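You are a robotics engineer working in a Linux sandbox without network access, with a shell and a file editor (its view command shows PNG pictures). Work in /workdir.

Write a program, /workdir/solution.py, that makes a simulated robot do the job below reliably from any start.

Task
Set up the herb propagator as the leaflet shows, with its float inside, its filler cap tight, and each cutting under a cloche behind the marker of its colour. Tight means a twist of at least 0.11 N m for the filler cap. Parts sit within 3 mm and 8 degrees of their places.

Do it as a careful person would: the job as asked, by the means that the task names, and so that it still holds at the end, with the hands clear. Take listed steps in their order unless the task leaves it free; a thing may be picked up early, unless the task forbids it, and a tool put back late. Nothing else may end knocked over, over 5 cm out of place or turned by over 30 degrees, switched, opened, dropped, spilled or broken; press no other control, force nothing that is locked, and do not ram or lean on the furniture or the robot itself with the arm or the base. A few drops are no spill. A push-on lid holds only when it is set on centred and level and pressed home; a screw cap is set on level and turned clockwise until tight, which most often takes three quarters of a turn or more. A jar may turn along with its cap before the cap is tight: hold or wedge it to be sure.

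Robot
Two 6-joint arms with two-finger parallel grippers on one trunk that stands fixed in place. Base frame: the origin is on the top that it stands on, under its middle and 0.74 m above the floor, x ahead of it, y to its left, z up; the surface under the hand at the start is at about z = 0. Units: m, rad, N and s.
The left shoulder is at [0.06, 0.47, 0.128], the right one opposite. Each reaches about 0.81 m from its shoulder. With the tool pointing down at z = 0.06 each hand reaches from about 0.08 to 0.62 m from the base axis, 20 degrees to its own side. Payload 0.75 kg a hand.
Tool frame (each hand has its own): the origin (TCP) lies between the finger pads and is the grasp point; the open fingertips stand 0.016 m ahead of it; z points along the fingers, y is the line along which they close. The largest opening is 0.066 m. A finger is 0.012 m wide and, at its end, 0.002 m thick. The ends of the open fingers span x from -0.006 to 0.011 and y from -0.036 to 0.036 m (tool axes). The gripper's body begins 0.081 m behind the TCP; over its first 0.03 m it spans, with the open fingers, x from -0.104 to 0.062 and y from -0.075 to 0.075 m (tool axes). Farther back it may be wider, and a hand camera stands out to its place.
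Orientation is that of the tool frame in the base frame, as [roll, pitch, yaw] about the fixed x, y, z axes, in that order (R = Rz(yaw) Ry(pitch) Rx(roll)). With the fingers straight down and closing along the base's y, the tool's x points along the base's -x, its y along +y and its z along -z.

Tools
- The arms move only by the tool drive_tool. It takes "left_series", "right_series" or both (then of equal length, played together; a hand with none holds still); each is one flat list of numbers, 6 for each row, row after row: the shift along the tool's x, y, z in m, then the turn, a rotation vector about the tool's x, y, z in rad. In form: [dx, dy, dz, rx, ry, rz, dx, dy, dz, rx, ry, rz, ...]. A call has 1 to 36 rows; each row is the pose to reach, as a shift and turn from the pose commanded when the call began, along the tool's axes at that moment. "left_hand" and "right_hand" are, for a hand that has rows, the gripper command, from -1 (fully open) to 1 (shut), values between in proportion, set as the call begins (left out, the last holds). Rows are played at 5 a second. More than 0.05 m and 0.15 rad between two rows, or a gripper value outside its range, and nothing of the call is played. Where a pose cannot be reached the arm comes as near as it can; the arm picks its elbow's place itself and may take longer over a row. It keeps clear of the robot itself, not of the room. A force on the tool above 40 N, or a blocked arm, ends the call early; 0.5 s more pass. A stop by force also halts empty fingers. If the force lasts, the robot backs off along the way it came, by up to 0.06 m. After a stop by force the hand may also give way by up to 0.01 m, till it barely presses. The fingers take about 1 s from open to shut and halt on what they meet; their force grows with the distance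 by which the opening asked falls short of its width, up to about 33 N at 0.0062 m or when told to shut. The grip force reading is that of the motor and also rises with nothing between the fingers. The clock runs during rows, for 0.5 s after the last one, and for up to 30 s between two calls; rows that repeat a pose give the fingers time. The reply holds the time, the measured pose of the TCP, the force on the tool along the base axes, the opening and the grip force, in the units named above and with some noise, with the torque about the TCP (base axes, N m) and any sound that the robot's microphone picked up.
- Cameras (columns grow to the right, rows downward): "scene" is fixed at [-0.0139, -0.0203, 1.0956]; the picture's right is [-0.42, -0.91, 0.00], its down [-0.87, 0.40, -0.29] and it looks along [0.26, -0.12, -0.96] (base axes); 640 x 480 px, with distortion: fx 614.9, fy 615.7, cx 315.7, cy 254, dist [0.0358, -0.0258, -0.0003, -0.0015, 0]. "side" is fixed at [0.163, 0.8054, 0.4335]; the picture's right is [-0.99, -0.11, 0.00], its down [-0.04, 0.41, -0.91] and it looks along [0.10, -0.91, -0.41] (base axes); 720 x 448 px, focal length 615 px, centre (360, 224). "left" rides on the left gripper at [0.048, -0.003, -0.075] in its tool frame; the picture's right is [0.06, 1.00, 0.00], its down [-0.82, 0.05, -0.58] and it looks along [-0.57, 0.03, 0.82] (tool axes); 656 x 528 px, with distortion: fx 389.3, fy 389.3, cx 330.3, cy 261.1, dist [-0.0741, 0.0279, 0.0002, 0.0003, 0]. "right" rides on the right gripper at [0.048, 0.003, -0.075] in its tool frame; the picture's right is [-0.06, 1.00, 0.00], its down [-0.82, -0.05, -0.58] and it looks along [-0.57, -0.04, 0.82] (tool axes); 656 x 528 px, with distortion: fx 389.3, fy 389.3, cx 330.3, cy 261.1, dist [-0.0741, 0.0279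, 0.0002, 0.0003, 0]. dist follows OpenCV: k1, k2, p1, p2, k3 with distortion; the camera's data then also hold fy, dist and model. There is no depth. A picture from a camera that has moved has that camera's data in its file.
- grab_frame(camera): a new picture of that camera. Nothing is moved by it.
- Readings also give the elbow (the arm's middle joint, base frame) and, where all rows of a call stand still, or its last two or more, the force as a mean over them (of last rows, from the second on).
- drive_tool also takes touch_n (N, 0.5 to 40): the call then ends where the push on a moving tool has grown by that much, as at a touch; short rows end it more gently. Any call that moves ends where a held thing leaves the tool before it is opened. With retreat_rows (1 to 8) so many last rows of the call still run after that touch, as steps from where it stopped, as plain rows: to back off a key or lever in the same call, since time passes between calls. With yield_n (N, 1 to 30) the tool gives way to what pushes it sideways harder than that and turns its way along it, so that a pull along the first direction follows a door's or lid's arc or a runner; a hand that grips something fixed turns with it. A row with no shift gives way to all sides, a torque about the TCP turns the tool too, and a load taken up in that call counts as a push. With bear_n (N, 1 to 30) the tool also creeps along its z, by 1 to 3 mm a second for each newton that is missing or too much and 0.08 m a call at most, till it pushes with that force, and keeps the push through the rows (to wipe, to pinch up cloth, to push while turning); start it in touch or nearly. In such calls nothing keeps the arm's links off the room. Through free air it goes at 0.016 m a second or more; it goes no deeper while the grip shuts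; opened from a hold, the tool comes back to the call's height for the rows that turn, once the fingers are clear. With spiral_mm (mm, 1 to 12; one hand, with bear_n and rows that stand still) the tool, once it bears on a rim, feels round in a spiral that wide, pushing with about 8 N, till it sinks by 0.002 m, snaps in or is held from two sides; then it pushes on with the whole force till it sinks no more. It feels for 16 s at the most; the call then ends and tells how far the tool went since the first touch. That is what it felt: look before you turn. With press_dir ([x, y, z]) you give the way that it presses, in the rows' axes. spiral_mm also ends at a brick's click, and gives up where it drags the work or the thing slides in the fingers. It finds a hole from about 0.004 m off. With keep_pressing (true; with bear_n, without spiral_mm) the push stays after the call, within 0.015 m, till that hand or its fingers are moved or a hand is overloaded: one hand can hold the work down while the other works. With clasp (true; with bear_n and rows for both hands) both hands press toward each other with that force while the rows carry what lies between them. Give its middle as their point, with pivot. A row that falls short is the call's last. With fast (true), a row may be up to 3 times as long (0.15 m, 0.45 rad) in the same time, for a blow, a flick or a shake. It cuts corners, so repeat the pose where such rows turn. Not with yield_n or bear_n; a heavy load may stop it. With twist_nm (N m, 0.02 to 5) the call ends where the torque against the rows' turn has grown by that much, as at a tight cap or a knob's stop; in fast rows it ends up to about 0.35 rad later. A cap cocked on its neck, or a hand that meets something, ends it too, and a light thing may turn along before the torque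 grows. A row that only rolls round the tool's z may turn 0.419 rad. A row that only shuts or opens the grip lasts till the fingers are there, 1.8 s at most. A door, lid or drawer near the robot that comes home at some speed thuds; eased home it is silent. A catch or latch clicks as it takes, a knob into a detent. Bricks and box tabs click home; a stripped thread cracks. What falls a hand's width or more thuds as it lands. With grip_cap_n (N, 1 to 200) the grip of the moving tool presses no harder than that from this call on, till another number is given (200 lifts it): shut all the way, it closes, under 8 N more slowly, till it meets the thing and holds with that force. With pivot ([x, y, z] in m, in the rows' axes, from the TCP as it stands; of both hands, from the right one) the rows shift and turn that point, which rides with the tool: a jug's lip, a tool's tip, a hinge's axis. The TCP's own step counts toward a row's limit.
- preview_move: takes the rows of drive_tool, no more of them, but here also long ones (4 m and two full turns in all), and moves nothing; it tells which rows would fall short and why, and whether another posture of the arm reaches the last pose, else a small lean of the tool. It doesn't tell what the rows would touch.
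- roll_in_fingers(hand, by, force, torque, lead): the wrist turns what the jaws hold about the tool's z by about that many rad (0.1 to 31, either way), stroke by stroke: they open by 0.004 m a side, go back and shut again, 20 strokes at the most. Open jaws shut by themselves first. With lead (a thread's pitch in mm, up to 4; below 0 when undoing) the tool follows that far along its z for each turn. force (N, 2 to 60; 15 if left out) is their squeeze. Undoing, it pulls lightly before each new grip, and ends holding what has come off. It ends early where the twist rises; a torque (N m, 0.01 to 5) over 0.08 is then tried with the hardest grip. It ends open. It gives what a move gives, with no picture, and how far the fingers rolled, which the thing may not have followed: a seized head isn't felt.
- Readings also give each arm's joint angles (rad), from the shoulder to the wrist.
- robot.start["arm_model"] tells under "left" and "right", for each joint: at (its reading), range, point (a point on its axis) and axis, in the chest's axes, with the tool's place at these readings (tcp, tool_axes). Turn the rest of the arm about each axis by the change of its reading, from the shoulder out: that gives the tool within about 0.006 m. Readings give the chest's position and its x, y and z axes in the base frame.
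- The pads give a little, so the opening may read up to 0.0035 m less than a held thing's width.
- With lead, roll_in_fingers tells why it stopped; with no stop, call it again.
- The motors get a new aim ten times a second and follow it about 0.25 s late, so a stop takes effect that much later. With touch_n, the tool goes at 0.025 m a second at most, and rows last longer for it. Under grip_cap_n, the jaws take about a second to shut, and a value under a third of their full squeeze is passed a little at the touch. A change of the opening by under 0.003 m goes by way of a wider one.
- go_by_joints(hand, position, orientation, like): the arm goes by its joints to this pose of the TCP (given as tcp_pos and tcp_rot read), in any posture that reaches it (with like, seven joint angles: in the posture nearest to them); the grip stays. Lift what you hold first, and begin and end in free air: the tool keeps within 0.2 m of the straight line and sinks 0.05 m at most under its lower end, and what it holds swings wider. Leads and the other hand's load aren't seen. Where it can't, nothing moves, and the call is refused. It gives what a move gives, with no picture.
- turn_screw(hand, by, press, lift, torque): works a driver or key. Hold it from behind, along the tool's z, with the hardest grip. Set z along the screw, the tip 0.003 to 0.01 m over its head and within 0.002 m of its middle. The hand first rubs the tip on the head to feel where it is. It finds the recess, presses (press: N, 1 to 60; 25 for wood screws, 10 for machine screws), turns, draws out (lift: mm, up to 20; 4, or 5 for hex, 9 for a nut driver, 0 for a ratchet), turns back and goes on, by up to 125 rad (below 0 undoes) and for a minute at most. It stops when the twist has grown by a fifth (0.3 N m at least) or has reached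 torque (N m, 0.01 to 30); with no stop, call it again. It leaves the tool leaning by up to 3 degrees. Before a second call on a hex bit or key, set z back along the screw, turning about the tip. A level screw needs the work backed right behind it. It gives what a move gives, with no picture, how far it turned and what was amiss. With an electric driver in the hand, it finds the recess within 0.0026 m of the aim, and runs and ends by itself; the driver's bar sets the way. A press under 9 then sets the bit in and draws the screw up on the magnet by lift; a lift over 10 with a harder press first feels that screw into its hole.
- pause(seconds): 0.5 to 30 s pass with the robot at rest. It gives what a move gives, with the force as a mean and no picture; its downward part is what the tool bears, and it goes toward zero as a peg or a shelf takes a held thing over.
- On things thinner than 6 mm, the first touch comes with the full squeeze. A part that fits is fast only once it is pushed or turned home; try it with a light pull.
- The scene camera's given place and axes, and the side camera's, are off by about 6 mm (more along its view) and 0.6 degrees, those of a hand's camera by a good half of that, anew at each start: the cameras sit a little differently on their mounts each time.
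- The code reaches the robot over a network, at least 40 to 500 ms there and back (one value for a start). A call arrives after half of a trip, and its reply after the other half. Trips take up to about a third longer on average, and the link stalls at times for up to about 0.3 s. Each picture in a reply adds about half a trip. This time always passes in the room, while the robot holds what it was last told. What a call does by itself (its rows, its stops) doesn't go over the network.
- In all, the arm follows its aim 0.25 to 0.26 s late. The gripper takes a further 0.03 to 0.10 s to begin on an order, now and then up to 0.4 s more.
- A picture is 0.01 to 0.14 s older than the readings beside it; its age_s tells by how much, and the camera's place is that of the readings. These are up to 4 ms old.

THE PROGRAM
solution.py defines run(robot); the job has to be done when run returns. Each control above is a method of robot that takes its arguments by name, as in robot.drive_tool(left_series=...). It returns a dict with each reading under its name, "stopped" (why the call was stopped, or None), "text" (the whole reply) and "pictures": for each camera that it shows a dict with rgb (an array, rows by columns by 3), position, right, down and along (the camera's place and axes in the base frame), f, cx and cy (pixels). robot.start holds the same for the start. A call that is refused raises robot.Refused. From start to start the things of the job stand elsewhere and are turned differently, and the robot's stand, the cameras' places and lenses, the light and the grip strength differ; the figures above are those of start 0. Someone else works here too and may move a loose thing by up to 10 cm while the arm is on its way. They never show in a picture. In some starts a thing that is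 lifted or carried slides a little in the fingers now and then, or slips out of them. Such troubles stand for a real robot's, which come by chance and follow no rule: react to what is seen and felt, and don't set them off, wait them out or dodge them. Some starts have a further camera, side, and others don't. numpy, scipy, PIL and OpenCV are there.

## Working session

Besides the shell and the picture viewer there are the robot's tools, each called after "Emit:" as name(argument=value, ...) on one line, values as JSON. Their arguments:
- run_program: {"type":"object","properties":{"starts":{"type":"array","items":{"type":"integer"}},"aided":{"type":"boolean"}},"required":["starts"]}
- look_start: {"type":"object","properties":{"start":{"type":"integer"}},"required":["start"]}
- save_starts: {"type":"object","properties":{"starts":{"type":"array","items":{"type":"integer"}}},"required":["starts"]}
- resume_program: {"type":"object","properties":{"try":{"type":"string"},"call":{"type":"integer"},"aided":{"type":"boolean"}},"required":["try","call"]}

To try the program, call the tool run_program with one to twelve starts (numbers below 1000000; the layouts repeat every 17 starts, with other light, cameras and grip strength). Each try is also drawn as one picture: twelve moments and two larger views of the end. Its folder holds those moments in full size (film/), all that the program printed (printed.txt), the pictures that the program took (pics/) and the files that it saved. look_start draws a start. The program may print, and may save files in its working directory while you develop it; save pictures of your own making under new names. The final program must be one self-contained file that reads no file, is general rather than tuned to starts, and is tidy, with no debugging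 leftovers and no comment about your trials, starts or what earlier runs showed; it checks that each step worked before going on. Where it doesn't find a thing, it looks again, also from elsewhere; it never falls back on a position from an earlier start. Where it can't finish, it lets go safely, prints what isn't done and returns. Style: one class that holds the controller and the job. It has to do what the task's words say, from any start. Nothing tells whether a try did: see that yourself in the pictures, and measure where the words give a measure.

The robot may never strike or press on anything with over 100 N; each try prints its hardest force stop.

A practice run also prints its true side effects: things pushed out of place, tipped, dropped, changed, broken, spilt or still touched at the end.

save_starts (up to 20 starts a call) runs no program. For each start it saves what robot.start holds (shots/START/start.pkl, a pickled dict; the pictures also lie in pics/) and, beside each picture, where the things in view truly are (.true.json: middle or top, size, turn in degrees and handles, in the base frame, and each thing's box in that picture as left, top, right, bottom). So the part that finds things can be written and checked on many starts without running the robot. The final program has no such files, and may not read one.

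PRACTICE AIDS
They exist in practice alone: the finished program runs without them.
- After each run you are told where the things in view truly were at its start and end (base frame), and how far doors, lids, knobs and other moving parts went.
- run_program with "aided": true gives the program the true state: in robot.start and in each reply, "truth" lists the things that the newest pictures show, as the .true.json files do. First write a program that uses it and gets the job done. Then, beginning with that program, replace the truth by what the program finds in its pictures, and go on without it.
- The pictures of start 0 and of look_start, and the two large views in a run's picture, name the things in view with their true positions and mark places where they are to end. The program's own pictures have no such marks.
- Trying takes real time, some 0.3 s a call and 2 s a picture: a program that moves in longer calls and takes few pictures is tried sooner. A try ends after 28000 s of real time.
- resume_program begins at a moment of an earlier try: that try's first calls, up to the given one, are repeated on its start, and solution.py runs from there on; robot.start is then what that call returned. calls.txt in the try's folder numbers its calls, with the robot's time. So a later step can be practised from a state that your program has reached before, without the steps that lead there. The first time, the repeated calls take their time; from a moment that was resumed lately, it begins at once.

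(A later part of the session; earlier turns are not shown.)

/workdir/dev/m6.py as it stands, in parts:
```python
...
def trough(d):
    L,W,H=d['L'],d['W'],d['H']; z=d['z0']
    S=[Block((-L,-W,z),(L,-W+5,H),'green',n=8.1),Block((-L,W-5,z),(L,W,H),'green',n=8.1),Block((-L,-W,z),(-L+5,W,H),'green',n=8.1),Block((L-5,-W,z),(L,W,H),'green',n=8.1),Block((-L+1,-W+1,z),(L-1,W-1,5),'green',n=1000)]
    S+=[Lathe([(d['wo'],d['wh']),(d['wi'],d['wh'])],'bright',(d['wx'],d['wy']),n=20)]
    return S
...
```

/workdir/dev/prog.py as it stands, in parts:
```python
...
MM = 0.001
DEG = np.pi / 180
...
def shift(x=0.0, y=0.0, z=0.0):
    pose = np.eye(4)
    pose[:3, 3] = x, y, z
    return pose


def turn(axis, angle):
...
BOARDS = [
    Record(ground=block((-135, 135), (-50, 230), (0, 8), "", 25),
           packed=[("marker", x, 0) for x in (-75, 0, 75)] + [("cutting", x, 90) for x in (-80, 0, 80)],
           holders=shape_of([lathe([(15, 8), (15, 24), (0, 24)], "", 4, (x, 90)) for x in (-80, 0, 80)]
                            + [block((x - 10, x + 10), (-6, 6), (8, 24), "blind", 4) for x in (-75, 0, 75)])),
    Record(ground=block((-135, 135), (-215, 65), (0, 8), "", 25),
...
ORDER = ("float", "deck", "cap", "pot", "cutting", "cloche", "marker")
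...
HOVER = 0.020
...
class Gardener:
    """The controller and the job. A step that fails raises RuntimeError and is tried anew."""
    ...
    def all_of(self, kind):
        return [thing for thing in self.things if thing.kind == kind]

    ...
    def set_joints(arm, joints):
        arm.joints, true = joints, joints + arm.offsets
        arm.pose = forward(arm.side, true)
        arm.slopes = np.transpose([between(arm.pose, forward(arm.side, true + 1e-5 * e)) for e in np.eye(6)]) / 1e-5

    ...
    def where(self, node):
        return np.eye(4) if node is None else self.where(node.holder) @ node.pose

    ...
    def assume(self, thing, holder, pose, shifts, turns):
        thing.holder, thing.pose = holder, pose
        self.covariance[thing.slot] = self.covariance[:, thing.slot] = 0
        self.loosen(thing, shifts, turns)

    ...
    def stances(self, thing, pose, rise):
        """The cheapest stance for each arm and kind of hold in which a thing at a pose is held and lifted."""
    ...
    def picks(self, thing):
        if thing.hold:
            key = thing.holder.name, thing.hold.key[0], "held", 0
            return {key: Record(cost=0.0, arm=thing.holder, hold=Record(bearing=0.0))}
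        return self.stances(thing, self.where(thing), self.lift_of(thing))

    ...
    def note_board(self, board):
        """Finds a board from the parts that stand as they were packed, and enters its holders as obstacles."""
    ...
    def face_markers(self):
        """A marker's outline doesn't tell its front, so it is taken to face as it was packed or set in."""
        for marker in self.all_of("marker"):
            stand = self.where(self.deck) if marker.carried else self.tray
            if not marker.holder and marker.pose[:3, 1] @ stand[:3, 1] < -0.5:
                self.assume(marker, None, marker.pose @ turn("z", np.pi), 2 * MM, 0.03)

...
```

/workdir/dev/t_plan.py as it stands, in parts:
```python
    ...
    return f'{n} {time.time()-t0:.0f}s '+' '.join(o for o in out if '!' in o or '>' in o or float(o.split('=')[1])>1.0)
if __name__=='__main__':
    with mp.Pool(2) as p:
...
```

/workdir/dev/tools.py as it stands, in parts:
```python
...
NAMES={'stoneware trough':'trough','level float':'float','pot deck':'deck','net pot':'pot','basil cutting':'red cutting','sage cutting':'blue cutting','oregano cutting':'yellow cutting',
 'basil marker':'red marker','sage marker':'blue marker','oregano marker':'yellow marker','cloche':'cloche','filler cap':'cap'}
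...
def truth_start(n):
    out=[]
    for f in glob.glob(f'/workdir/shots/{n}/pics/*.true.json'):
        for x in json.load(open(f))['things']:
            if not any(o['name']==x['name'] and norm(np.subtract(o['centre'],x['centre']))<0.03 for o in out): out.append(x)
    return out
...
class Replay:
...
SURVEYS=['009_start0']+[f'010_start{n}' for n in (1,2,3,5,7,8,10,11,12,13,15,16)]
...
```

```bash
cd /workdir/dev; cat > t_drop.py <<'EOF'
"""t_drop.py -- worlds built from truth, with one part dropped."""
from t_plan import *
def true_world(n):
    run=SURVEYS[0]; g=Gardener(Replay(run)); T=truth_start(n); used=[]
    for a in g.arms: g.set_joints(a,a.home)
    for t in g.things:
        c=[x for x in T if NAMES.get(x['name'],x['name'])==t.name and not any(x is u for u in used)] or [x for x in T if t.kind=='leaflet' and 'leaflet' in x['name']]
        if not c: continue
        x=c[0]; used.append(x); P=shift(*x['centre'][:2])@turn('z',(0 if t.kind=='leaflet' else x['yaw'])*DEG)@t.rests[0].pose
        g.assume(t,None,P,MM,.01); t.found=t.confirmed=True
    g.tray=[g.note_board(b) for b in BOARDS][0]; g.face_markers(); g.trough.installed=g.prepared=True
    return g
def install_upto(g,kind):
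    for k in ORDER[:ORDER.index(kind)]:
        for t in g.all_of(k):
            s,seats=g.seats(t); g.assume(t,s,seats[-1][0],MM,.01); t.installed=t.found=True
if __name__=='__main__':
    for x in truth_start(1009): print(x['name'],x['centre'],x.get('yaw'))
    g=true_world(1009); print([t.name for t in g.things if not t.found]); install_upto(g,'marker')
    for t in g.all_of('marker'):
        s,seats=g.seats(t); g.assume(t,s,seats[0][0],MM,.01); t.installed=True
    t=g.all_of('marker')[0]; t.installed=False; t.carried=True
    g.assume(t,None,shift(.136,-.166,-.004)@turn('z',69*DEG)@t.rests[1].pose,MM,.01)
    show=lambda d:sorted((k,round(v.cost,1)) for k,v in d.items())
    print('picks',show(g.picks(t)))
    s,seats=g.seats(t)
    for seat,c in seats: print('places',show(g.stances(t,g.where(s)@seat,t.halts[0]+HOVER)))
    for x in (-75,0,75):
      for yaw in (0,np.pi): print('tray',x,yaw,show(g.stances(t,g.tray@shift(x*MM,0,8*MM)@turn('z',yaw),.041)))
EOF
timeout 200 python t_drop.py
```

```text
stoneware trough [0.261, 0.05, 0.031] 112.0
level float [0.221, 0.418, 0.048] -89.0
pot deck [0.398, 0.335, 0.034] -89.0
net pot [0.2, -0.439, 0.024] 113.0
basil cutting [0.335, -0.32, 0.047] -90.0
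basil marker [0.245, -0.24, 0.034] -90.0
cloche [0.253, 0.345, 0.051] -89.0
net pot [0.549, -0.253, 0.024] -29.0
sage cutting [0.335, -0.16, 0.047] -90.0
sage marker [0.245, -0.315, 0.034] -90.0
cloche [0.214, 0.252, 0.051] -89.0
net pot [0.42, -0.231, 0.032] -150.0
oregano cutting [0.335, -0.24, 0.047] -90.0
oregano marker [0.245, -0.165, 0.034] -90.0
cloche [0.302, 0.259, 0.051] -89.0
filler cap [0.281, 0.418, 0.016] -89.0
['leaflet']
picks [(('right', 2, -90, 1), np.float64(0.8)), (('right', 2, -80, 1), np.float64(0.8)), (('right', 2, -70, 1), np.float64(0.9)), (('right', 2, -60, 1), np.float64(1.0)), (('right', 2, -50, 1), np.float64(2.2)), (('right', 2, 90, 0), np.float64(0.8)), (('right', 2, 100, 0), np.float64(0.8)), (('right', 2, 110, 0), np.float64(0.9)), (('right', 2, 120, 0), np.float64(1.3)), (('right', 3, -130, 1), np.float64(1.4)), (('right', 3, -120, 1), np.float64(1.0)), (('right', 3, -110, 1), np.float64(0.9)), (('right', 3, -100, 1), np.float64(0.8)), (('right', 3, -90, 1), np.float64(0.8)), (('right', 3, 40, 0), np.float64(4.6)), (('right', 3, 50, 0), np.float64(1.9)), (('right', 3, 60, 0), np.float64(1.0)), (('right', 3, 70, 0), np.float64(0.9)), (('right', 3, 80, 0), np.float64(0.8)), (('right', 3, 90, 0), np.float64(0.8)), (('right', 4, -90, 1), np.float64(1.7)), (('right', 4, 90, 0), np.float64(2.3))]
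places [(('left', 0, -30, 1), np.float64(2.3)), (('left', 0, -20, 1), np.float64(2.1)), (('left', 0, -10, 1), np.float64(2.1)), (('left', 1, -30, 0), np.float64(2.7)), (('left', 1, -20, 0), np.float64(2.0)), (('left', 1, -10, 0), np.float64(1.7)), (('left', 1, 0, 0), np.float64(1.6)), (('left', 1, 0, 1), np.float64(1.4)), (('left', 1, 10, 1), np.float64(1.7)), (('left', 1, 20, 1), np.float64(2.3)), (('left', 1, 30, 1), np.float64(2.9)), (('left', 2, -30, 0), np.float64(3.6)), (('left', 2, -20, 0), np.float64(2.8)), (('left', 2, -10, 0), np.float64(2.4)), (('left', 2, 10, 1), np.float64(2.2)), (('left', 2, 20, 1), np.float64(2.7)), (('left', 2, 30, 1), np.float64(3.3)), (('left', 3, -30, 0), np.float64(2.6)), (('left', 3, -20, 0), np.float64(2.1)), (('left', 3, -10, 0), np.float64(1.9)), (('left', 3, 10, 1), np.float64(2.8)), (('left', 3, 20, 1), np.float64(3.4)), (('left', 3, 30, 1), np.float64(4.2)), (('right', 0, -60, 0), np.float64(3.0)), (('right', 0, -50, 0), np.float64(2.7)), (('right', 0, -40, 0), np.float64(2.5)), (('right', 0, -30, 0), np.float64(2.3)), (('right', 0, -20, 0), np.float64(2.2)), (('right', 0, -10, 0), np.float64(2.1)), (('right', 0, 0, 0), np.float64(2.6)), (('right', 0, 10, 1), np.float64(2.4)), (('right', 0, 20, 1), np.float64(2.1)), (('right', 0, 30, 1), np.float64(2.3)), (('right', 0, 40, 1), np.float64(2.5)), (('right', 0, 50, 1), np.float64(2.7)), (('right', 0, 60, 1), np.float64(3.0)), (('right', 1, -30, 0), np.float64(2.5)), (('right', 1, -20, 0), np.float64(1.6)), (('right', 1, -10, 0), np.float64(1.0)), (('right', 1, 0, 0), np.float64(1.1)), (('right', 1, 10, 1), np.float64(1.6)), (('right', 1, 20, 1), np.float64(2.0)), (('right', 1, 30, 1), np.float64(2.8)), (('right', 2, -30, 0), np.float64(3.3)), (('right', 2, -20, 0), np.float64(2.3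)), (('right', 2, -10, 0), np.float64(1.7)), (('right', 2, 0, 0), np.float64(1.6)), (('right', 2, 10, 1), np.float64(2.1)), (('right', 2, 20, 1), np.float64(2.3)), (('right', 2, 30, 1), np.float64(3.1)), (('right', 3, -30, 0), np.float64(2.4)), (('right', 3, -20, 0), np.float64(1.6)), (('right', 3, -10, 0), np.float64(1.1)), (('right', 3, 0, 0), np.float64(1.9)), (('right', 3, 10, 1), np.float64(2.6)), (('right', 3, 20, 1), np.float64(3.0)), (('right', 3, 30, 1), np.float64(4.0))]
places [(('left', 0, -30, 0), np.float64(2.3)), (('left', 0, -20, 0), np.float64(2.1)), (('left', 0, -10, 0), np.float64(2.1)), (('left', 1, -30, 1), np.float64(2.7)), (('left', 1, -20, 1), np.float64(2.0)), (('left', 1, -10, 1), np.float64(1.7)), (('left', 1, 0, 0), np.float64(1.4)), (('left', 1, 0, 1), np.float64(1.6)), (('left', 1, 10, 0), np.float64(1.7)), (('left', 1, 20, 0), np.float64(2.3)), (('left', 1, 30, 0), np.float64(2.9)), (('left', 2, -30, 1), np.float64(3.6)), (('left', 2, -20, 1), np.float64(2.8)), (('left', 2, -10, 1), np.float64(2.4)), (('left', 2, 10, 0), np.float64(2.2)), (('left', 2, 20, 0), np.float64(2.7)), (('left', 2, 30, 0), np.float64(3.3)), (('left', 3, -30, 1), np.float64(2.6)), (('left', 3, -20, 1), np.float64(2.1)), (('left', 3, -10, 1), np.float64(1.9)), (('left', 3, 10, 0), np.float64(2.8)), (('left', 3, 20, 0), np.float64(3.4)), (('left', 3, 30, 0), np.float64(4.2)), (('right', 0, -60, 1), np.float64(3.0)), (('right', 0, -50, 1), np.float64(2.7)), (('right', 0, -40, 1), np.float64(2.5)), (('right', 0, -30, 1), np.float64(2.3)), (('right', 0, -20, 1), np.float64(2.2)), (('right', 0, -10, 1), np.float64(2.1)), (('right', 0, 0, 1), np.float64(2.6)), (('right', 0, 10, 0), np.float64(2.4)), (('right', 0, 20, 0), np.float64(2.1)), (('right', 0, 30, 0), np.float64(2.3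)), (('right', 0, 40, 0), np.float64(2.5)), (('right', 0, 50, 0), np.float64(2.7)), (('right', 0, 60, 0), np.float64(3.0)), (('right', 1, -30, 1), np.float64(2.5)), (('right', 1, -20, 1), np.float64(1.6)), (('right', 1, -10, 1), np.float64(1.0)), (('right', 1, 0, 1), np.float64(1.1)), (('right', 1, 10, 0), np.float64(1.6)), (('right', 1, 20, 0), np.float64(2.0)), (('right', 1, 30, 0), np.float64(2.8)), (('right', 2, -30, 1), np.float64(3.3)), (('right', 2, -20, 1), np.float64(2.3)), (('right', 2, -10, 1), np.float64(1.7)), (('right', 2, 0, 1), np.float64(1.6)), (('right', 2, 10, 0), np.float64(2.1)), (('right', 2, 20, 0), np.float64(2.3)), (('right', 2, 30, 0), np.float64(3.1)), (('right', 3, -30, 1), np.float64(2.4)), (('right', 3, -20, 1), np.float64(1.6)), (('right', 3, -10, 1), np.float64(1.1)), (('right', 3, 0, 1), np.float64(1.9)), (('right', 3, 10, 0), np.float64(2.6)), (('right', 3, 20, 0), np.float64(3.0)), (('right', 3, 30, 0), np.float64(4.0))]
tray -75 0 [(('right', 0, -60, 1), np.float64(3.0)), (('right', 0, -50, 1), np.float64(2.8)), (('right', 0, -40, 1), np.float64(2.9)), (('right', 0, -30, 1), np.float64(2.6)), (('right', 0, -20, 0), np.float64(3.0)), (('right', 0, -20, 1), np.float64(2.2)), (('right', 0, -10, 0), np.float64(2.4)), (('right', 0, -10, 1), np.float64(2.1)), (('right', 0, 0, 0), np.float64(2.1)), (('right', 0, 0, 1), np.float64(2.1)), (('right', 0, 10, 0), np.float64(2.2)), (('right', 0, 20, 0), np.float64(2.1)), (('right', 0, 30, 0), np.float64(2.6)), (('right', 0, 40, 0), np.float64(2.9)), (('right', 0, 50, 0), np.float64(2.7)), (('right', 1, -60, 1), np.float64(1.2)), (('right', 1, -50, 1), np.float64(1.0)), (('right', 1, -40, 1), np.float64(0.9)), (('right', 1, -30, 0), np.float64(1.5)), (('right', 1, -30, 1), np.float64(0.6)), (('right',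 1, -20, 0), np.float64(0.8)), (('right', 1, -20, 1), np.float64(0.4)), (('right', 1, -10, 0), np.float64(0.3)), (('right', 1, -10, 1), np.float64(0.2)), (('right', 1, 0, 0), np.float64(0.2)), (('right', 1, 0, 1), np.float64(0.2)), (('right', 1, 10, 0), np.float64(0.4)), (('right', 1, 10, 1), np.float64(0.4)), (('right', 1, 20, 0), np.float64(0.8)), (('right', 1, 20, 1), np.float64(0.8)), (('right', 1, 30, 0), np.float64(1.0)), (('right', 1, 30, 1), np.float64(0.9)), (('right', 1, 40, 0), np.float64(1.0)), (('right', 1, 40, 1), np.float64(1.0)), (('right', 1, 50, 0), np.float64(1.0)), (('right', 1, 50, 1), np.float64(1.2)), (('right', 2, -60, 1), np.float64(1.8)), (('right', 2, -50, 1), np.float64(1.6)), (('right', 2, -40, 1), np.float64(1.3)), (('right', 2, -30, 0), np.float64(2.0)), (('right', 2, -30, 1), np.float64(1.0)), (('right', 2, -20, 0), np.float64(1.3)), (('right', 2, -20, 1), np.float64(0.9)), (('right', 2, -10, 0), np.float64(0.8)), (('right', 2, -10, 1), np.float64(0.8)), (('right', 2, 0, 0), np.float64(0.8)), (('right', 2, 0, 1), np.float64(0.8)), (('right', 2, 10, 0), np.float64(1.0)), (('right', 2, 10, 1), np.float64(1.0)), (('right', 2, 20, 0), np.float64(1.3)), (('right', 2, 20, 1), np.float64(1.3)), (('right', 2, 30, 0), np.float64(1.5)), (('right', 2, 30, 1), np.float64(1.5)), (('right', 2, 40, 0), np.float64(1.6)), (('right', 2, 40, 1), np.float64(1.5)), (('right', 2, 50, 0), np.float64(1.5)), (('right', 2, 50, 1), np.float64(1.8)), (('right', 2, 60, 0), np.float64(3.8)), (('right', 2, 60, 1), np.float64(4.6)), (('right', 3, -60, 1), np.float64(1.7)), (('right', 3, -50, 1), np.float64(1.4)), (('right', 3, -40, 1), np.float64(1.2)), (('right', 3, -30, 0), np.float64(2.0)), (('right', 3, -30, 1), np.float64(1.0)), (('right', 3, -20, 0), np.float64(1.3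)), (('right', 3, -20, 1), np.float64(0.9)), (('right', 3, -10, 0), np.float64(0.8)), (('right', 3, -10, 1), np.float64(0.8)), (('right', 3, 0, 0), np.float64(0.9)), (('right', 3, 0, 1), np.float64(0.8)), (('right', 3, 10, 0), np.float64(1.1)), (('right', 3, 10, 1), np.float64(1.1)), (('right', 3, 20, 0), np.float64(1.4)), (('right', 3, 20, 1), np.float64(1.4)), (('right', 3, 30, 0), np.float64(1.5)), (('right', 3, 30, 1), np.float64(1.5)), (('right', 3, 40, 0), np.float64(1.5)), (('right', 3, 40, 1), np.float64(1.5)), (('right', 3, 50, 0), np.float64(1.5)), (('right', 3, 50, 1), np.float64(1.8))]
tray -75 3.141592653589793 [(('right', 0, -60, 0), np.float64(3.0)), (('right', 0, -50, 0), np.float64(2.8)), (('right', 0, -40, 0), np.float64(2.9)), (('right', 0, -30, 0), np.float64(2.6)), (('right', 0, -20, 0), np.float64(2.2)), (('right', 0, -20, 1), np.float64(3.0)), (('right', 0, -10, 0), np.float64(2.1)), (('right', 0, -10, 1), np.float64(2.4)), (('right', 0, 0, 0), np.float64(2.1)), (('right', 0, 0, 1), np.float64(2.1)), (('right', 0, 10, 1), np.float64(2.2)), (('right', 0, 20, 1), np.float64(2.1)), (('right', 0, 30, 1), np.float64(2.6)), (('right', 0, 40, 1), np.float64(2.9)), (('right', 0, 50, 1), np.float64(2.7)), (('right', 1, -60, 0), np.float64(1.2)), (('right', 1, -50, 0), np.float64(1.0)), (('right', 1, -40, 0), np.float64(0.9)), (('right', 1, -30, 0), np.float64(0.6)), (('right', 1, -30, 1), np.float64(1.5)), (('right', 1, -20, 0), np.float64(0.4)), (('right', 1, -20, 1), np.float64(0.8)), (('right', 1, -10, 0), np.float64(0.2)), (('right', 1, -10, 1), np.float64(0.3)), (('right', 1, 0, 0), np.float64(0.2)), (('right', 1, 0, 1), np.float64(0.2)), (('right', 1, 10, 0), np.float64(0.4)), (('right', 1, 10, 1), np.float64(0.4)), (('right', 1, 20, 0), np.float64(0.8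)), (('right', 1, 20, 1), np.float64(0.8)), (('right', 1, 30, 0), np.float64(0.9)), (('right', 1, 30, 1), np.float64(1.0)), (('right', 1, 40, 0), np.float64(1.0)), (('right', 1, 40, 1), np.float64(1.0)), (('right', 1, 50, 0), np.float64(1.2)), (('right', 1, 50, 1), np.float64(1.0)), (('right', 2, -60, 0), np.float64(1.8)), (('right', 2, -50, 0), np.float64(1.6)), (('right', 2, -40, 0), np.float64(1.3)), (('right', 2, -30, 0), np.float64(1.0)), (('right', 2, -30, 1), np.float64(2.0)), (('right', 2, -20, 0), np.float64(0.9)), (('right', 2, -20, 1), np.float64(1.3)), (('right', 2, -10, 0), np.float64(0.8)), (('right', 2, -10, 1), np.float64(0.8)), (('right', 2, 0, 0), np.float64(0.8)), (('right', 2, 0, 1), np.float64(0.8)), (('right', 2, 10, 0), np.float64(1.0)), (('right', 2, 10, 1), np.float64(1.0)), (('right', 2, 20, 0), np.float64(1.3)), (('right', 2, 20, 1), np.float64(1.3)), (('right', 2, 30, 0), np.float64(1.5)), (('right', 2, 30, 1), np.float64(1.5)), (('right', 2, 40, 0), np.float64(1.5)), (('right', 2, 40, 1), np.float64(1.6)), (('right', 2, 50, 0), np.float64(1.8)), (('right', 2, 50, 1), np.float64(1.5)), (('right', 2, 60, 0), np.float64(4.6)), (('right', 2, 60, 1), np.float64(3.8)), (('right', 3, -60, 0), np.float64(1.7)), (('right', 3, -50, 0), np.float64(1.4)), (('right', 3, -40, 0), np.float64(1.2)), (('right', 3, -30, 0), np.float64(1.0)), (('right', 3, -30, 1), np.float64(2.0)), (('right', 3, -20, 0), np.float64(0.9)), (('right', 3, -20, 1), np.float64(1.3)), (('right', 3, -10, 0), np.float64(0.8)), (('right', 3, -10, 1), np.float64(0.8)), (('right', 3, 0, 0), np.float64(0.8)), (('right', 3, 0, 1), np.float64(0.9)), (('right', 3, 10, 0), np.float64(1.1)), (('right', 3, 10, 1), np.float64(1.1)), (('right', 3, 20, 0), np.float64(1.4)), (('right', 3, 20, 1), np.float64(1.4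)), (('right', 3, 30, 0), np.float64(1.5)), (('right', 3, 30, 1), np.float64(1.5)), (('right', 3, 40, 0), np.float64(1.5)), (('right', 3, 40, 1), np.float64(1.5)), (('right', 3, 50, 0), np.float64(1.8)), (('right', 3, 50, 1), np.float64(1.5))]
tray 0 0 [(('right', 0, -60, 1), np.float64(3.2)), (('right', 0, -50, 1), np.float64(2.8)), (('right', 0, -40, 1), np.float64(2.5)), (('right', 0, -30, 0), np.float64(3.3)), (('right', 0, -30, 1), np.float64(2.3)), (('right', 0, -20, 0), np.float64(2.7)), (('right', 0, -20, 1), np.float64(2.2)), (('right', 0, -10, 0), np.float64(2.1)), (('right', 0, -10, 1), np.float64(2.1)), (('right', 0, 0, 0), np.float64(2.1)), (('right', 0, 0, 1), np.float64(2.1)), (('right', 0, 10, 0), np.float64(2.2)), (('right', 0, 10, 1), np.float64(2.1)), (('right', 0, 20, 0), np.float64(2.1)), (('right', 0, 20, 1), np.float64(2.1)), (('right', 0, 30, 0), np.float64(2.3)), (('right', 0, 30, 1), np.float64(2.3)), (('right', 0, 40, 0), np.float64(2.5)), (('right', 0, 50, 0), np.float64(2.7)), (('right', 1, -60, 1), np.float64(1.2)), (('right', 1, -50, 1), np.float64(1.0)), (('right', 1, -40, 1), np.float64(0.9)), (('right', 1, -30, 0), np.float64(1.4)), (('right', 1, -30, 1), np.float64(0.6)), (('right', 1, -20, 0), np.float64(0.7)), (('right', 1, -20, 1), np.float64(0.4)), (('right', 1, -10, 0), np.float64(0.3)), (('right', 1, -10, 1), np.float64(0.2)), (('right', 1, 0, 0), np.float64(0.2)), (('right', 1, 0, 1), np.float64(0.2)), (('right', 1, 10, 0), np.float64(0.4)), (('right', 1, 10, 1), np.float64(0.4)), (('right', 1, 20, 0), np.float64(0.8)), (('right', 1, 20, 1), np.float64(0.8)), (('right', 1, 30, 0), np.float64(1.0)), (('right', 1, 30, 1), np.float64(0.9)), (('right', 1, 40, 0), np.float64(1.0)), (('right', 1, 40, 1), np.float64(1.0)), (('right', 1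, 50, 0), np.float64(1.0)), (('right', 1, 50, 1), np.float64(1.1)), (('right', 2, -60, 1), np.float64(1.8)), (('right', 2, -50, 1), np.float64(1.6)), (('right', 2, -40, 1), np.float64(1.3)), (('right', 2, -30, 0), np.float64(1.9)), (('right', 2, -30, 1), np.float64(1.0)), (('right', 2, -20, 0), np.float64(1.3)), (('right', 2, -20, 1), np.float64(0.9)), (('right', 2, -10, 0), np.float64(0.8)), (('right', 2, -10, 1), np.float64(0.8)), (('right', 2, 0, 0), np.float64(0.8)), (('right', 2, 0, 1), np.float64(0.8)), (('right', 2, 10, 0), np.float64(1.0)), (('right', 2, 10, 1), np.float64(1.0)), (('right', 2, 20, 0), np.float64(1.4)), (('right', 2, 20, 1), np.float64(1.3)), (('right', 2, 30, 0), np.float64(1.5)), (('right', 2, 30, 1), np.float64(1.5)), (('right', 2, 40, 0), np.float64(1.6)), (('right', 2, 40, 1), np.float64(1.5)), (('right', 2, 50, 0), np.float64(1.5)), (('right', 2, 50, 1), np.float64(1.7)), (('right', 2, 60, 0), np.float64(3.8)), (('right', 2, 60, 1), np.float64(4.5)), (('right', 3, -60, 1), np.float64(1.7)), (('right', 3, -50, 1), np.float64(1.4)), (('right', 3, -40, 1), np.float64(1.2)), (('right', 3, -30, 0), np.float64(1.9)), (('right', 3, -30, 1), np.float64(1.0)), (('right', 3, -20, 0), np.float64(1.3)), (('right', 3, -20, 1), np.float64(0.9)), (('right', 3, -10, 0), np.float64(0.8)), (('right', 3, -10, 1), np.float64(0.8)), (('right', 3, 0, 0), np.float64(0.9)), (('right', 3, 0, 1), np.float64(0.8)), (('right', 3, 10, 0), np.float64(1.1)), (('right', 3, 10, 1), np.float64(1.1)), (('right', 3, 20, 0), np.float64(1.4)), (('right', 3, 20, 1), np.float64(1.4)), (('right', 3, 30, 0), np.float64(1.5)), (('right', 3, 30, 1), np.float64(1.5)), (('right', 3, 40, 0), np.float64(1.5)), (('right', 3, 40, 1), np.float64(1.5)), (('right', 3, 50, 0), np.float64(1.5)),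 (('right', 3, 50, 1), np.float64(1.6))]
tray 0 3.141592653589793 [(('right', 0, -60, 0), np.float64(3.2)), (('right', 0, -50, 0), np.float64(2.8)), (('right', 0, -40, 0), np.float64(2.5)), (('right', 0, -30, 0), np.float64(2.3)), (('right', 0, -30, 1), np.float64(3.3)), (('right', 0, -20, 0), np.float64(2.2)), (('right', 0, -20, 1), np.float64(2.7)), (('right', 0, -10, 0), np.float64(2.1)), (('right', 0, -10, 1), np.float64(2.1)), (('right', 0, 0, 0), np.float64(2.1)), (('right', 0, 0, 1), np.float64(2.1)), (('right', 0, 10, 0), np.float64(2.1)), (('right', 0, 10, 1), np.float64(2.2)), (('right', 0, 20, 0), np.float64(2.1)), (('right', 0, 20, 1), np.float64(2.1)), (('right', 0, 30, 0), np.float64(2.3)), (('right', 0, 30, 1), np.float64(2.3)), (('right', 0, 40, 1), np.float64(2.5)), (('right', 0, 50, 1), np.float64(2.7)), (('right', 1, -60, 0), np.float64(1.2)), (('right', 1, -50, 0), np.float64(1.0)), (('right', 1, -40, 0), np.float64(0.9)), (('right', 1, -30, 0), np.float64(0.6)), (('right', 1, -30, 1), np.float64(1.4)), (('right', 1, -20, 0), np.float64(0.4)), (('right', 1, -20, 1), np.float64(0.7)), (('right', 1, -10, 0), np.float64(0.2)), (('right', 1, -10, 1), np.float64(0.3)), (('right', 1, 0, 0), np.float64(0.2)), (('right', 1, 0, 1), np.float64(0.2)), (('right', 1, 10, 0), np.float64(0.4)), (('right', 1, 10, 1), np.float64(0.4)), (('right', 1, 20, 0), np.float64(0.8)), (('right', 1, 20, 1), np.float64(0.8)), (('right', 1, 30, 0), np.float64(0.9)), (('right', 1, 30, 1), np.float64(1.0)), (('right', 1, 40, 0), np.float64(1.0)), (('right', 1, 40, 1), np.float64(1.0)), (('right', 1, 50, 0), np.float64(1.1)), (('right', 1, 50, 1), np.float64(1.0)), (('right', 2, -60, 0), np.float64(1.8)), (('right', 2, -50, 0), np.float64(1.6)), (('right', 2, -40, 0), np.float64(1.3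)), (('right', 2, -30, 0), np.float64(1.0)), (('right', 2, -30, 1), np.float64(1.9)), (('right', 2, -20, 0), np.float64(0.9)), (('right', 2, -20, 1), np.float64(1.3)), (('right', 2, -10, 0), np.float64(0.8)), (('right', 2, -10, 1), np.float64(0.8)), (('right', 2, 0, 0), np.float64(0.8)), (('right', 2, 0, 1), np.float64(0.8)), (('right', 2, 10, 0), np.float64(1.0)), (('right', 2, 10, 1), np.float64(1.0)), (('right', 2, 20, 0), np.float64(1.3)), (('right', 2, 20, 1), np.float64(1.4)), (('right', 2, 30, 0), np.float64(1.5)), (('right', 2, 30, 1), np.float64(1.5)), (('right', 2, 40, 0), np.float64(1.5)), (('right', 2, 40, 1), np.float64(1.6)), (('right', 2, 50, 0), np.float64(1.7)), (('right', 2, 50, 1), np.float64(1.5)), (('right', 2, 60, 0), np.float64(4.5)), (('right', 2, 60, 1), np.float64(3.8)), (('right', 3, -60, 0), np.float64(1.7)), (('right', 3, -50, 0), np.float64(1.4)), (('right', 3, -40, 0), np.float64(1.2)), (('right', 3, -30, 0), np.float64(1.0)), (('right', 3, -30, 1), np.float64(1.9)), (('right', 3, -20, 0), np.float64(0.9)), (('right', 3, -20, 1), np.float64(1.3)), (('right', 3, -10, 0), np.float64(0.8)), (('right', 3, -10, 1), np.float64(0.8)), (('right', 3, 0, 0), np.float64(0.8)), (('right', 3, 0, 1), np.float64(0.9)), (('right', 3, 10, 0), np.float64(1.1)), (('right', 3, 10, 1), np.float64(1.1)), (('right', 3, 20, 0), np.float64(1.4)), (('right', 3, 20, 1), np.float64(1.4)), (('right', 3, 30, 0), np.float64(1.5)), (('right', 3, 30, 1), np.float64(1.5)), (('right', 3, 40, 0), np.float64(1.5)), (('right', 3, 40, 1), np.float64(1.5)), (('right', 3, 50, 0), np.float64(1.6)), (('right', 3, 50, 1), np.float64(1.5))]
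tray 75 0 [(('right', 0, -60, 1), np.float64(3.3)), (('right', 0, -50, 1), np.float64(2.9)), (('right', 0, -40, 1), np.float64(2.5)), (('right', 0, -30, 0), np.float64(3.0)), (('right', 0, -30, 1), np.float64(2.3)), (('right', 0, -20, 0), np.float64(2.4)), (('right', 0, -20, 1), np.float64(2.2)), (('right', 0, -10, 0), np.float64(2.1)), (('right', 0, -10, 1), np.float64(2.1)), (('right', 0, 0, 0), np.float64(2.1)), (('right', 0, 0, 1), np.float64(2.1)), (('right', 0, 10, 0), np.float64(2.2)), (('right', 0, 10, 1), np.float64(2.1)), (('right', 0, 20, 0), np.float64(2.1)), (('right', 0, 20, 1), np.float64(2.1)), (('right', 0, 30, 0), np.float64(2.3)), (('right', 0, 30, 1), np.float64(2.3)), (('right', 0, 40, 0), np.float64(2.5)), (('right', 0, 40, 1), np.float64(2.5)), (('right', 0, 50, 0), np.float64(2.8)), (('right', 0, 50, 1), np.float64(2.7)), (('right', 1, -60, 1), np.float64(2.0)), (('right', 1, -50, 1), np.float64(1.6)), (('right', 1, -40, 1), np.float64(1.1)), (('right', 1, -30, 0), np.float64(1.4)), (('right', 1, -30, 1), np.float64(0.6)), (('right', 1, -20, 0), np.float64(0.7)), (('right', 1, -20, 1), np.float64(0.4)), (('right', 1, -10, 0), np.float64(0.3)), (('right', 1, -10, 1), np.float64(0.2)), (('right', 1, 0, 0), np.float64(0.2)), (('right', 1, 0, 1), np.float64(0.2)), (('right', 1, 10, 0), np.float64(0.5)), (('right', 1, 10, 1), np.float64(0.4)), (('right', 1, 20, 0), np.float64(0.8)), (('right', 1, 20, 1), np.float64(0.8)), (('right', 1, 30, 0), np.float64(1.0)), (('right', 1, 30, 1), np.float64(0.9)), (('right', 1, 40, 0), np.float64(1.3)), (('right', 1, 40, 1), np.float64(1.0)), (('right', 1, 50, 0), np.float64(1.8)), (('right', 1, 50, 1), np.float64(1.0)), (('right', 2, -60, 1), np.float64(3.0)), (('right', 2, -50, 1), np.float64(2.2)), (('right', 2,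 -40, 1), np.float64(1.6)), (('right', 2, -30, 0), np.float64(1.9)), (('right', 2, -30, 1), np.float64(1.0)), (('right', 2, -20, 0), np.float64(1.3)), (('right', 2, -20, 1), np.float64(0.9)), (('right', 2, -10, 0), np.float64(0.9)), (('right', 2, -10, 1), np.float64(0.8)), (('right', 2, 0, 0), np.float64(0.8)), (('right', 2, 0, 1), np.float64(0.8)), (('right', 2, 10, 0), np.float64(1.0)), (('right', 2, 10, 1), np.float64(1.0)), (('right', 2, 20, 0), np.float64(1.4)), (('right', 2, 20, 1), np.float64(1.3)), (('right', 2, 30, 0), np.float64(1.5)), (('right', 2, 30, 1), np.float64(1.5)), (('right', 2, 40, 0), np.float64(1.8)), (('right', 2, 40, 1), np.float64(1.5)), (('right', 2, 50, 0), np.float64(2.3)), (('right', 2, 50, 1), np.float64(1.7)), (('right', 2, 60, 0), np.float64(4.4)), (('right', 2, 60, 1), np.float64(4.4)), (('right', 3, -60, 1), np.float64(3.0)), (('right', 3, -50, 1), np.float64(2.2)), (('right', 3, -40, 1), np.float64(1.4)), (('right', 3, -30, 0), np.float64(1.9)), (('right', 3, -30, 1), np.float64(1.0)), (('right', 3, -20, 0), np.float64(1.3)), (('right', 3, -20, 1), np.float64(0.9)), (('right', 3, -10, 0), np.float64(0.9)), (('right', 3, -10, 1), np.float64(0.8)), (('right', 3, 0, 0), np.float64(0.9)), (('right', 3, 0, 1), np.float64(0.8)), (('right', 3, 10, 0), np.float64(1.1)), (('right', 3, 10, 1), np.float64(1.1)), (('right', 3, 20, 0), np.float64(1.4)), (('right', 3, 20, 1), np.float64(1.4)), (('right', 3, 30, 0), np.float64(1.6)), (('right', 3, 30, 1), np.float64(1.5)), (('right', 3, 40, 0), np.float64(1.8)), (('right', 3, 40, 1), np.float64(1.5)), (('right', 3, 50, 0), np.float64(2.4)), (('right', 3, 50, 1), np.float64(1.6))]
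tray 75 3.141592653589793 [(('right', 0, -60, 0), np.float64(3.3)), (('right', 0, -50, 0), np.float64(2.9)), (('right', 0, -40, 0), np.float64(2.5)), (('right', 0, -30, 0), np.float64(2.3)), (('right', 0, -30, 1), np.float64(3.0)), (('right', 0, -20, 0), np.float64(2.2)), (('right', 0, -20, 1), np.float64(2.4)), (('right', 0, -10, 0), np.float64(2.1)), (('right', 0, -10, 1), np.float64(2.1)), (('right', 0, 0, 0), np.float64(2.1)), (('right', 0, 0, 1), np.float64(2.1)), (('right', 0, 10, 0), np.float64(2.1)), (('right', 0, 10, 1), np.float64(2.2)), (('right', 0, 20, 0), np.float64(2.1)), (('right', 0, 20, 1), np.float64(2.1)), (('right', 0, 30, 0), np.float64(2.3)), (('right', 0, 30, 1), np.float64(2.3)), (('right', 0, 40, 0), np.float64(2.5)), (('right', 0, 40, 1), np.float64(2.5)), (('right', 0, 50, 0), np.float64(2.7)), (('right', 0, 50, 1), np.float64(2.8)), (('right', 1, -60, 0), np.float64(2.0)), (('right', 1, -50, 0), np.float64(1.6)), (('right', 1, -40, 0), np.float64(1.1)), (('right', 1, -30, 0), np.float64(0.6)), (('right', 1, -30, 1), np.float64(1.4)), (('right', 1, -20, 0), np.float64(0.4)), (('right', 1, -20, 1), np.float64(0.7)), (('right', 1, -10, 0), np.float64(0.2)), (('right', 1, -10, 1), np.float64(0.3)), (('right', 1, 0, 0), np.float64(0.2)), (('right', 1, 0, 1), np.float64(0.2)), (('right', 1, 10, 0), np.float64(0.4)), (('right', 1, 10, 1), np.float64(0.5)), (('right', 1, 20, 0), np.float64(0.8)), (('right', 1, 20, 1), np.float64(0.8)), (('right', 1, 30, 0), np.float64(0.9)), (('right', 1, 30, 1), np.float64(1.0)), (('right', 1, 40, 0), np.float64(1.0)), (('right', 1, 40, 1), np.float64(1.3)), (('right', 1, 50, 0), np.float64(1.0)), (('right', 1, 50, 1), np.float64(1.8)), (('right', 2, -60, 0), np.float64(3.0)), (('right', 2, -50, 0), np.float64(2.2)),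 (('right', 2, -40, 0), np.float64(1.6)), (('right', 2, -30, 0), np.float64(1.0)), (('right', 2, -30, 1), np.float64(1.9)), (('right', 2, -20, 0), np.float64(0.9)), (('right', 2, -20, 1), np.float64(1.3)), (('right', 2, -10, 0), np.float64(0.8)), (('right', 2, -10, 1), np.float64(0.9)), (('right', 2, 0, 0), np.float64(0.8)), (('right', 2, 0, 1), np.float64(0.8)), (('right', 2, 10, 0), np.float64(1.0)), (('right', 2, 10, 1), np.float64(1.0)), (('right', 2, 20, 0), np.float64(1.3)), (('right', 2, 20, 1), np.float64(1.4)), (('right', 2, 30, 0), np.float64(1.5)), (('right', 2, 30, 1), np.float64(1.5)), (('right', 2, 40, 0), np.float64(1.5)), (('right', 2, 40, 1), np.float64(1.8)), (('right', 2, 50, 0), np.float64(1.7)), (('right', 2, 50, 1), np.float64(2.3)), (('right', 2, 60, 0), np.float64(4.4)), (('right', 2, 60, 1), np.float64(4.4)), (('right', 3, -60, 0), np.float64(3.0)), (('right', 3, -50, 0), np.float64(2.2)), (('right', 3, -40, 0), np.float64(1.4)), (('right', 3, -30, 0), np.float64(1.0)), (('right', 3, -30, 1), np.float64(1.9)), (('right', 3, -20, 0), np.float64(0.9)), (('right', 3, -20, 1), np.float64(1.3)), (('right', 3, -10, 0), np.float64(0.8)), (('right', 3, -10, 1), np.float64(0.9)), (('right', 3, 0, 0), np.float64(0.8)), (('right', 3, 0, 1), np.float64(0.9)), (('right', 3, 10, 0), np.float64(1.1)), (('right', 3, 10, 1), np.float64(1.1)), (('right', 3, 20, 0), np.float64(1.4)), (('right', 3, 20, 1), np.float64(1.4)), (('right', 3, 30, 0), np.float64(1.5)), (('right', 3, 30, 1), np.float64(1.6)), (('right', 3, 40, 0), np.float64(1.5)), (('right', 3, 40, 1), np.float64(1.8)), (('right', 3, 50, 0), np.float64(1.6)), (('right', 3, 50, 1), np.float64(2.4))]
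```

```bash
cd /workdir; sed -n 1,215p src/c_vision.py
```

```text
# ---------------------------------------------------------------- pictures

WOOD = np.array([1.24, 1, 0.755])


def bleached(colour, glare):
    """Adds to the map of a colour the patches of glare that border on it."""
    patches = cv2.connectedComponents(np.uint8(glare > 0))[1]
    border = np.bincount(patches.ravel(), cv2.dilate(np.uint8(colour > 0.8), None).ravel())
    return np.maximum(colour, 0.7 * glare * (border > 0.01 * np.bincount(patches.ravel()))[patches])


def likeness(rgb, paint):
    """How much each pixel looks like a paint rather than like the wooden table."""
    r, g, b = np.moveaxis(rgb, -1, 0)
    low, top = np.minimum(np.minimum(r, g), b), np.maximum(np.maximum(r, g), b) + 8
    glare = ramp(g / max(g.max(), 220), 0.9, 0.96)
    if paint == "glare":
        return glare
    if paint == "sheen":
        return ramp(top / max(top.max(), 228), 0.88, 0.94) * ramp(low / top, 0.35, 0.5)
    if paint == "white":
        return low / 255 * ramp(low / top, 0.35, 0.8)
    if paint in ("glass", "paper"):
        return ramp((r - b) / top, 0.55, 0.05) * ramp(top, 35, 80) * ramp((g - r) / top, 0.22, 0.1)
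    if paint == "black":
        return ramp(np.log(top), 5.4, 3.9) * ramp((r - b) / top, 0.55, 0.12) * ramp((g - r) / top, 0.25, 0.08)
    if paint == "red":
        return ramp((r - g) / top, 0.28, 0.55) * ramp((g - b) / top, 0.28, 0.14)
    if paint == "blue":
        return ramp((b - r) / top, 0.1, 0.4) * ramp((b - g) / top, 0.0, 0.12)
    if paint == "yellow":
        return bleached(ramp((2 * g - b - r) / top, 0.1, 0.35) * ramp((g - r) / top, 0.08, 0.01), glare)
    if paint == "orange":
        orange = ramp((r - b) / top, 0.45, 0.75) * ramp((g - b) / top, 0.1, 0.2) * ramp((r - g) / top, 0.1, 0.4)
        return bleached(orange, ramp(r / max(r.max(), 220), 0.92, 0.97) * ramp((r - b) / top, 0.12, 0.22))
    if paint == "green":
        return ramp((g - r) / top, -0.06, 0.14) * ramp((b - g) / top, 0.12, 0.02)
    if paint == "leaf":
        return ramp((g - r) / top, -0.06, 0.06) * ramp((g - b) / top, 0.05, 0.2) * (1 - glare)
    if paint == "warm":
        return np.clip(5 * (r - g) / top, -0.7, 0.7) + (b / 255) ** 3
    if paint == "bright":
        return np.log(top) / 1.5
    if paint == "rim":
        return likeness(rgb, "green") + np.log(top) / 1.5
    return np.zeros_like(r)


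def tint_of(picture):
    """A picture's colour cast, told from the wood, which is the warmest of all large surfaces."""
    colours = cv2.blur(np.asarray(picture["rgb"], np.float32), (5, 5))[::8, ::8].reshape(-1, 3) + 2
    colours = colours[(colours.max(1) < 252) & (colours[:, 1] >= np.quantile(colours[:, 1], 0.3))]
    hues = (colours / colours[:, 1:2])[np.argsort(colours[:, 0] / colours[:, 2])]
    return np.median([WOOD, *hues[int(0.6 * len(hues)):int(0.95 * len(hues))]], axis=0) / WOOD


def balanced(rgb, tint):
    """Takes a cast out of a picture. A channel that was cut off is guessed from the other two."""
    r, g, b = np.moveaxis(np.minimum(rgb / tint, 255), -1, 0)
    b = np.maximum(b, (rgb[..., 2] > 250) * g)
    r = np.maximum(r, (rgb[..., 0] > 250) * np.minimum(1.25 * g, 2 * g - b))
    return np.float32(np.minimum(np.dstack([r, g, b]), 255))


def pose_of(picture):
    axes = Rotation.from_matrix(np.c_[picture["right"], picture["down"], picture["along"]])
    return from_twist(np.r_[picture["position"], axes.as_rotvec()])


def view_of(picture, tint):
    return Record(rgb=cv2.GaussianBlur(balanced(np.asarray(picture["rgb"]), tint), (0, 0), 0.7), maps={},
                  size=np.array(np.shape(picture["rgb"])[1::-1]), f=picture["f"],
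                  focal=np.array([picture["f"], picture.get("fy", picture["f"])]),
                  centre=np.array([picture["cx"], picture["cy"]]) - 0.5, lens=picture.get("dist", np.zeros(5)))


def paint_map(view, paint):
    if paint not in view.maps:
        view.maps[paint] = likeness(view.rgb, paint).astype(np.float32)
    return view.maps[paint]


def spots_of(points):
    return points[..., :2] / np.maximum(points[..., 2:], 1e-3)


def pixels(view, spots):
    x, y = spots[..., 0], spots[..., 1]
    k1, k2, p1, p2, k3 = view.lens
    square = np.minimum(x * x + y * y, 2.0)
    gain = 1 + square * (k1 + square * (k2 + square * k3))
    skew = np.clip(2 * (p1 * y + p2 * x), -0.1, 0.1)
    bent = np.stack([x * (gain + skew) + p2 * square, y * (gain + skew) + p1 * square], -1)
    return bent * view.focal + view.centre


def sample(image, at):
    return cv2.remap(image, at.astype(np.float32), None, cv2.INTER_LINEAR, borderMode=cv2.BORDER_REPLICATE)


def in_frame(view, at, margin=3):
    return ((at > margin) & (at < view.size - 1 - margin)).all(-1)


def uncovered(view, bodies, paints):
    """A picture that is 0 where the bodies' solids of these paints show, and 1 elsewhere."""
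    mask = np.ones(view.size[::-1], np.uint8)
    for shape, pose in bodies:
        for solid in (solid for solid in shape.solids if solid.paint in paints):
            points = carry(pose, solid.skin)
            points = points[points[:, 2] > 0.01]
            if len(points) > 3:
                cv2.fillConvexPoly(mask, cv2.convexHull(pixels(view, spots_of(points)).astype(np.int32)), 0)
    mask[[0, -1]] = mask[:, [0, -1]] = 0
    return cv2.erode(mask, np.ones((5, 5), np.uint8)).astype(np.float32)


def visible_edges(view, shape, pose, others):
    """The points of a shape's contour at which the picture should change from one paint to another."""
    points, tangents = joined([contour(solid, invert(pose)[:3, 3]) for solid in shape.solids])
    seen, tangents = carry(pose, points), tangents @ pose[:3, :3].T
    spots = spots_of(seen)
    along = tangents[:, :2] - spots * tangents[:, 2:]
    normals = unit(along[:, ::-1] * [1, -1])

    def sides(bodies, chosen):
        nudge = normals[chosen] * 0.2 / view.f
        found = cast(bodies, np.r_[spots[chosen] - nudge, spots[chosen] + nudge])
        return [column.reshape(2, -1) for column in found]

    def shows(chosen, depth, paint):
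        return ((paint[0] != paint[1]) & ~np.isin(paint, ("blind", "leaf", "soft", "flank")).any(0)
                & (depth.min(0) > seen[chosen, 2] - 4 * MM))

    chosen = np.flatnonzero((seen[:, 2] > 0.02) & (norm(along, axis=1) > 0.25))
    depth, paint = sides([(shape, pose)], chosen)
    keep = shows(chosen, depth, paint)
    whole = max(keep.sum(), 1)
    keep &= in_frame(view, pixels(view, spots[chosen]))
    chosen, depth, paint = chosen[keep], depth[:, keep], paint[:, keep]
    other_depth, other_paint = sides(others, chosen)
    other_paint[(other_paint == "blind") & (other_depth > seen[chosen, 2] + 0.02)] = ""
    other_paint[other_paint == "rim"] = "green"
    other_depth += 2 * MM
    depth, paint = np.minimum(depth, other_depth), np.where(other_depth < depth, other_paint, paint)
    paint[(paint == "white") & (paint[::-1] == "glass")] = "warm"
    keep = shows(chosen, depth, paint)
    chosen = chosen[keep]
    return Record(points=points[chosen], spots=spots[chosen], normals=normals[chosen], paints=paint[:, keep],
                  exposed=len(chosen) / whole)


def sidedness(view, edges, at):
    """For each edge, how much more the pixels in its row of `at` look like its first side than its second."""
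    signs = {paint: (edges.paints[0] == paint) * 1.0 - (edges.paints[1] == paint) for paint in np.unique(edges.paints)}
    return sum(sign[:, None] * sample(paint_map(view, paint), at) for paint, sign in signs.items())


def slide_edges(view, edges, pose, reach):
    """Shifts a pose by up to `reach` pixels so as to set most edges on a fitting change of colour."""
    seen = carry(pose, edges.points)
    steps = np.linspace(-reach, reach, min(2 * int(reach) + 1, 35))
    shifts = np.array(list(itertools.product(steps, steps)))
    votes = 0
    for across in np.array([1.2, 1.5 + reach / 12]) / view.f:
        first, second = [sidedness(view, edges, pixels(view, spots_of(seen) + edges.normals * side)[:, None] + shifts)
                         for side in (-across, across)]
        votes = votes + np.clip(first - second, -0.1, 0.3).mean(0)
    votes *= 1 - 0.15 * (shifts ** 2).sum(1) / reach ** 2
    return votes.max(), shift(*shifts[votes.argmax()] * seen[:, 2].mean() / view.f) @ pose


def find_edges(view, edges, reach):
    """How many pixels along its normal each edge shows in the picture, and whether it does."""
    steps = np.arange(-reach - 3.0, reach + 4)
    at = pixels(view, edges.spots[:, None] + edges.normals[:, None] * steps[:, None] / view.f)
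    fitting = sidedness(view, edges, at)
    contrast = (fitting[:, :-6] + fitting[:, 1:-5] - fitting[:, 5:-1] - fitting[:, 6:]) / 2
    colours = sample(view.rgb, at)
    slope = norm(colours[:, 3:-1] - colours[:, 1:-3], axis=2)
    before, here, after, steps = slope[:, :-2], slope[:, 1:-1], slope[:, 2:], steps[3:-3]
    wooden = np.isin(edges.paints, ("wood", "bright")).any(0)[:, None]
    contrast = np.maximum(contrast, wooden * 0.2 * ramp(here, 10, 30))
    score = np.minimum(contrast, 0.6) * np.sqrt(np.minimum(here, 60))
    faintest = np.where((edges.paints == "yellow").any(0), 10, 4)[:, None]
    score *= (here >= before) & (here > after) & (here > faintest) & (contrast > 0.06)
    score *= np.exp(-0.5 * (steps / (0.7 * reach + 0.5)) ** 2)
    best = np.arange(len(score)), score.argmax(1)
    bend = np.minimum(before[best] - 2 * here[best] + after[best], -1e-6)
    return steps[best[1]] + 0.5 * (before[best] - after[best]) / bend, score[best] > 0


def veiled(view, shape, edges):
    """Which edges of a shape are hidden by glare on its glass, by its own leaves or by the sheen on its top."""
    def beside(paint, gap):
        at = pixels(view, edges.spots[:, None] + edges.normals[:, None] * np.c_[[-gap, gap]] / view.f)
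        return sample(paint_map(view, paint), at)

    paints = {solid.paint for solid in shape.solids}
    if "glass" in paints:
        return beside("glare", 1.5).min(1) > 0.9
    if paints <= set(STATIONS):
        return (beside("sheen", 2.5).max(1) > 0.5) & (edges.points[:, 2] > shape.skin[:, 2].max() - 0.1 * MM)
    return beside("leaf" if "leaf" in paints else "", 1.5).max(1) > 0.5


def snap_outline(view, shape, pose, expected, prior, others, reach):
    """Moves a shape from a pose before the camera until its edges lie on the picture's nearby ones."""
    for span in [span for span in (16, 10, 6, 4) if span <= reach] + [3, 3]:
        edges = visible_edges(view, shape, pose, others)
        if len(edges.points) < 12:
            return None
        (offset, found), hidden = find_edges(view, edges, span), veiled(view, shape, edges)
        found &= ~hidden
```

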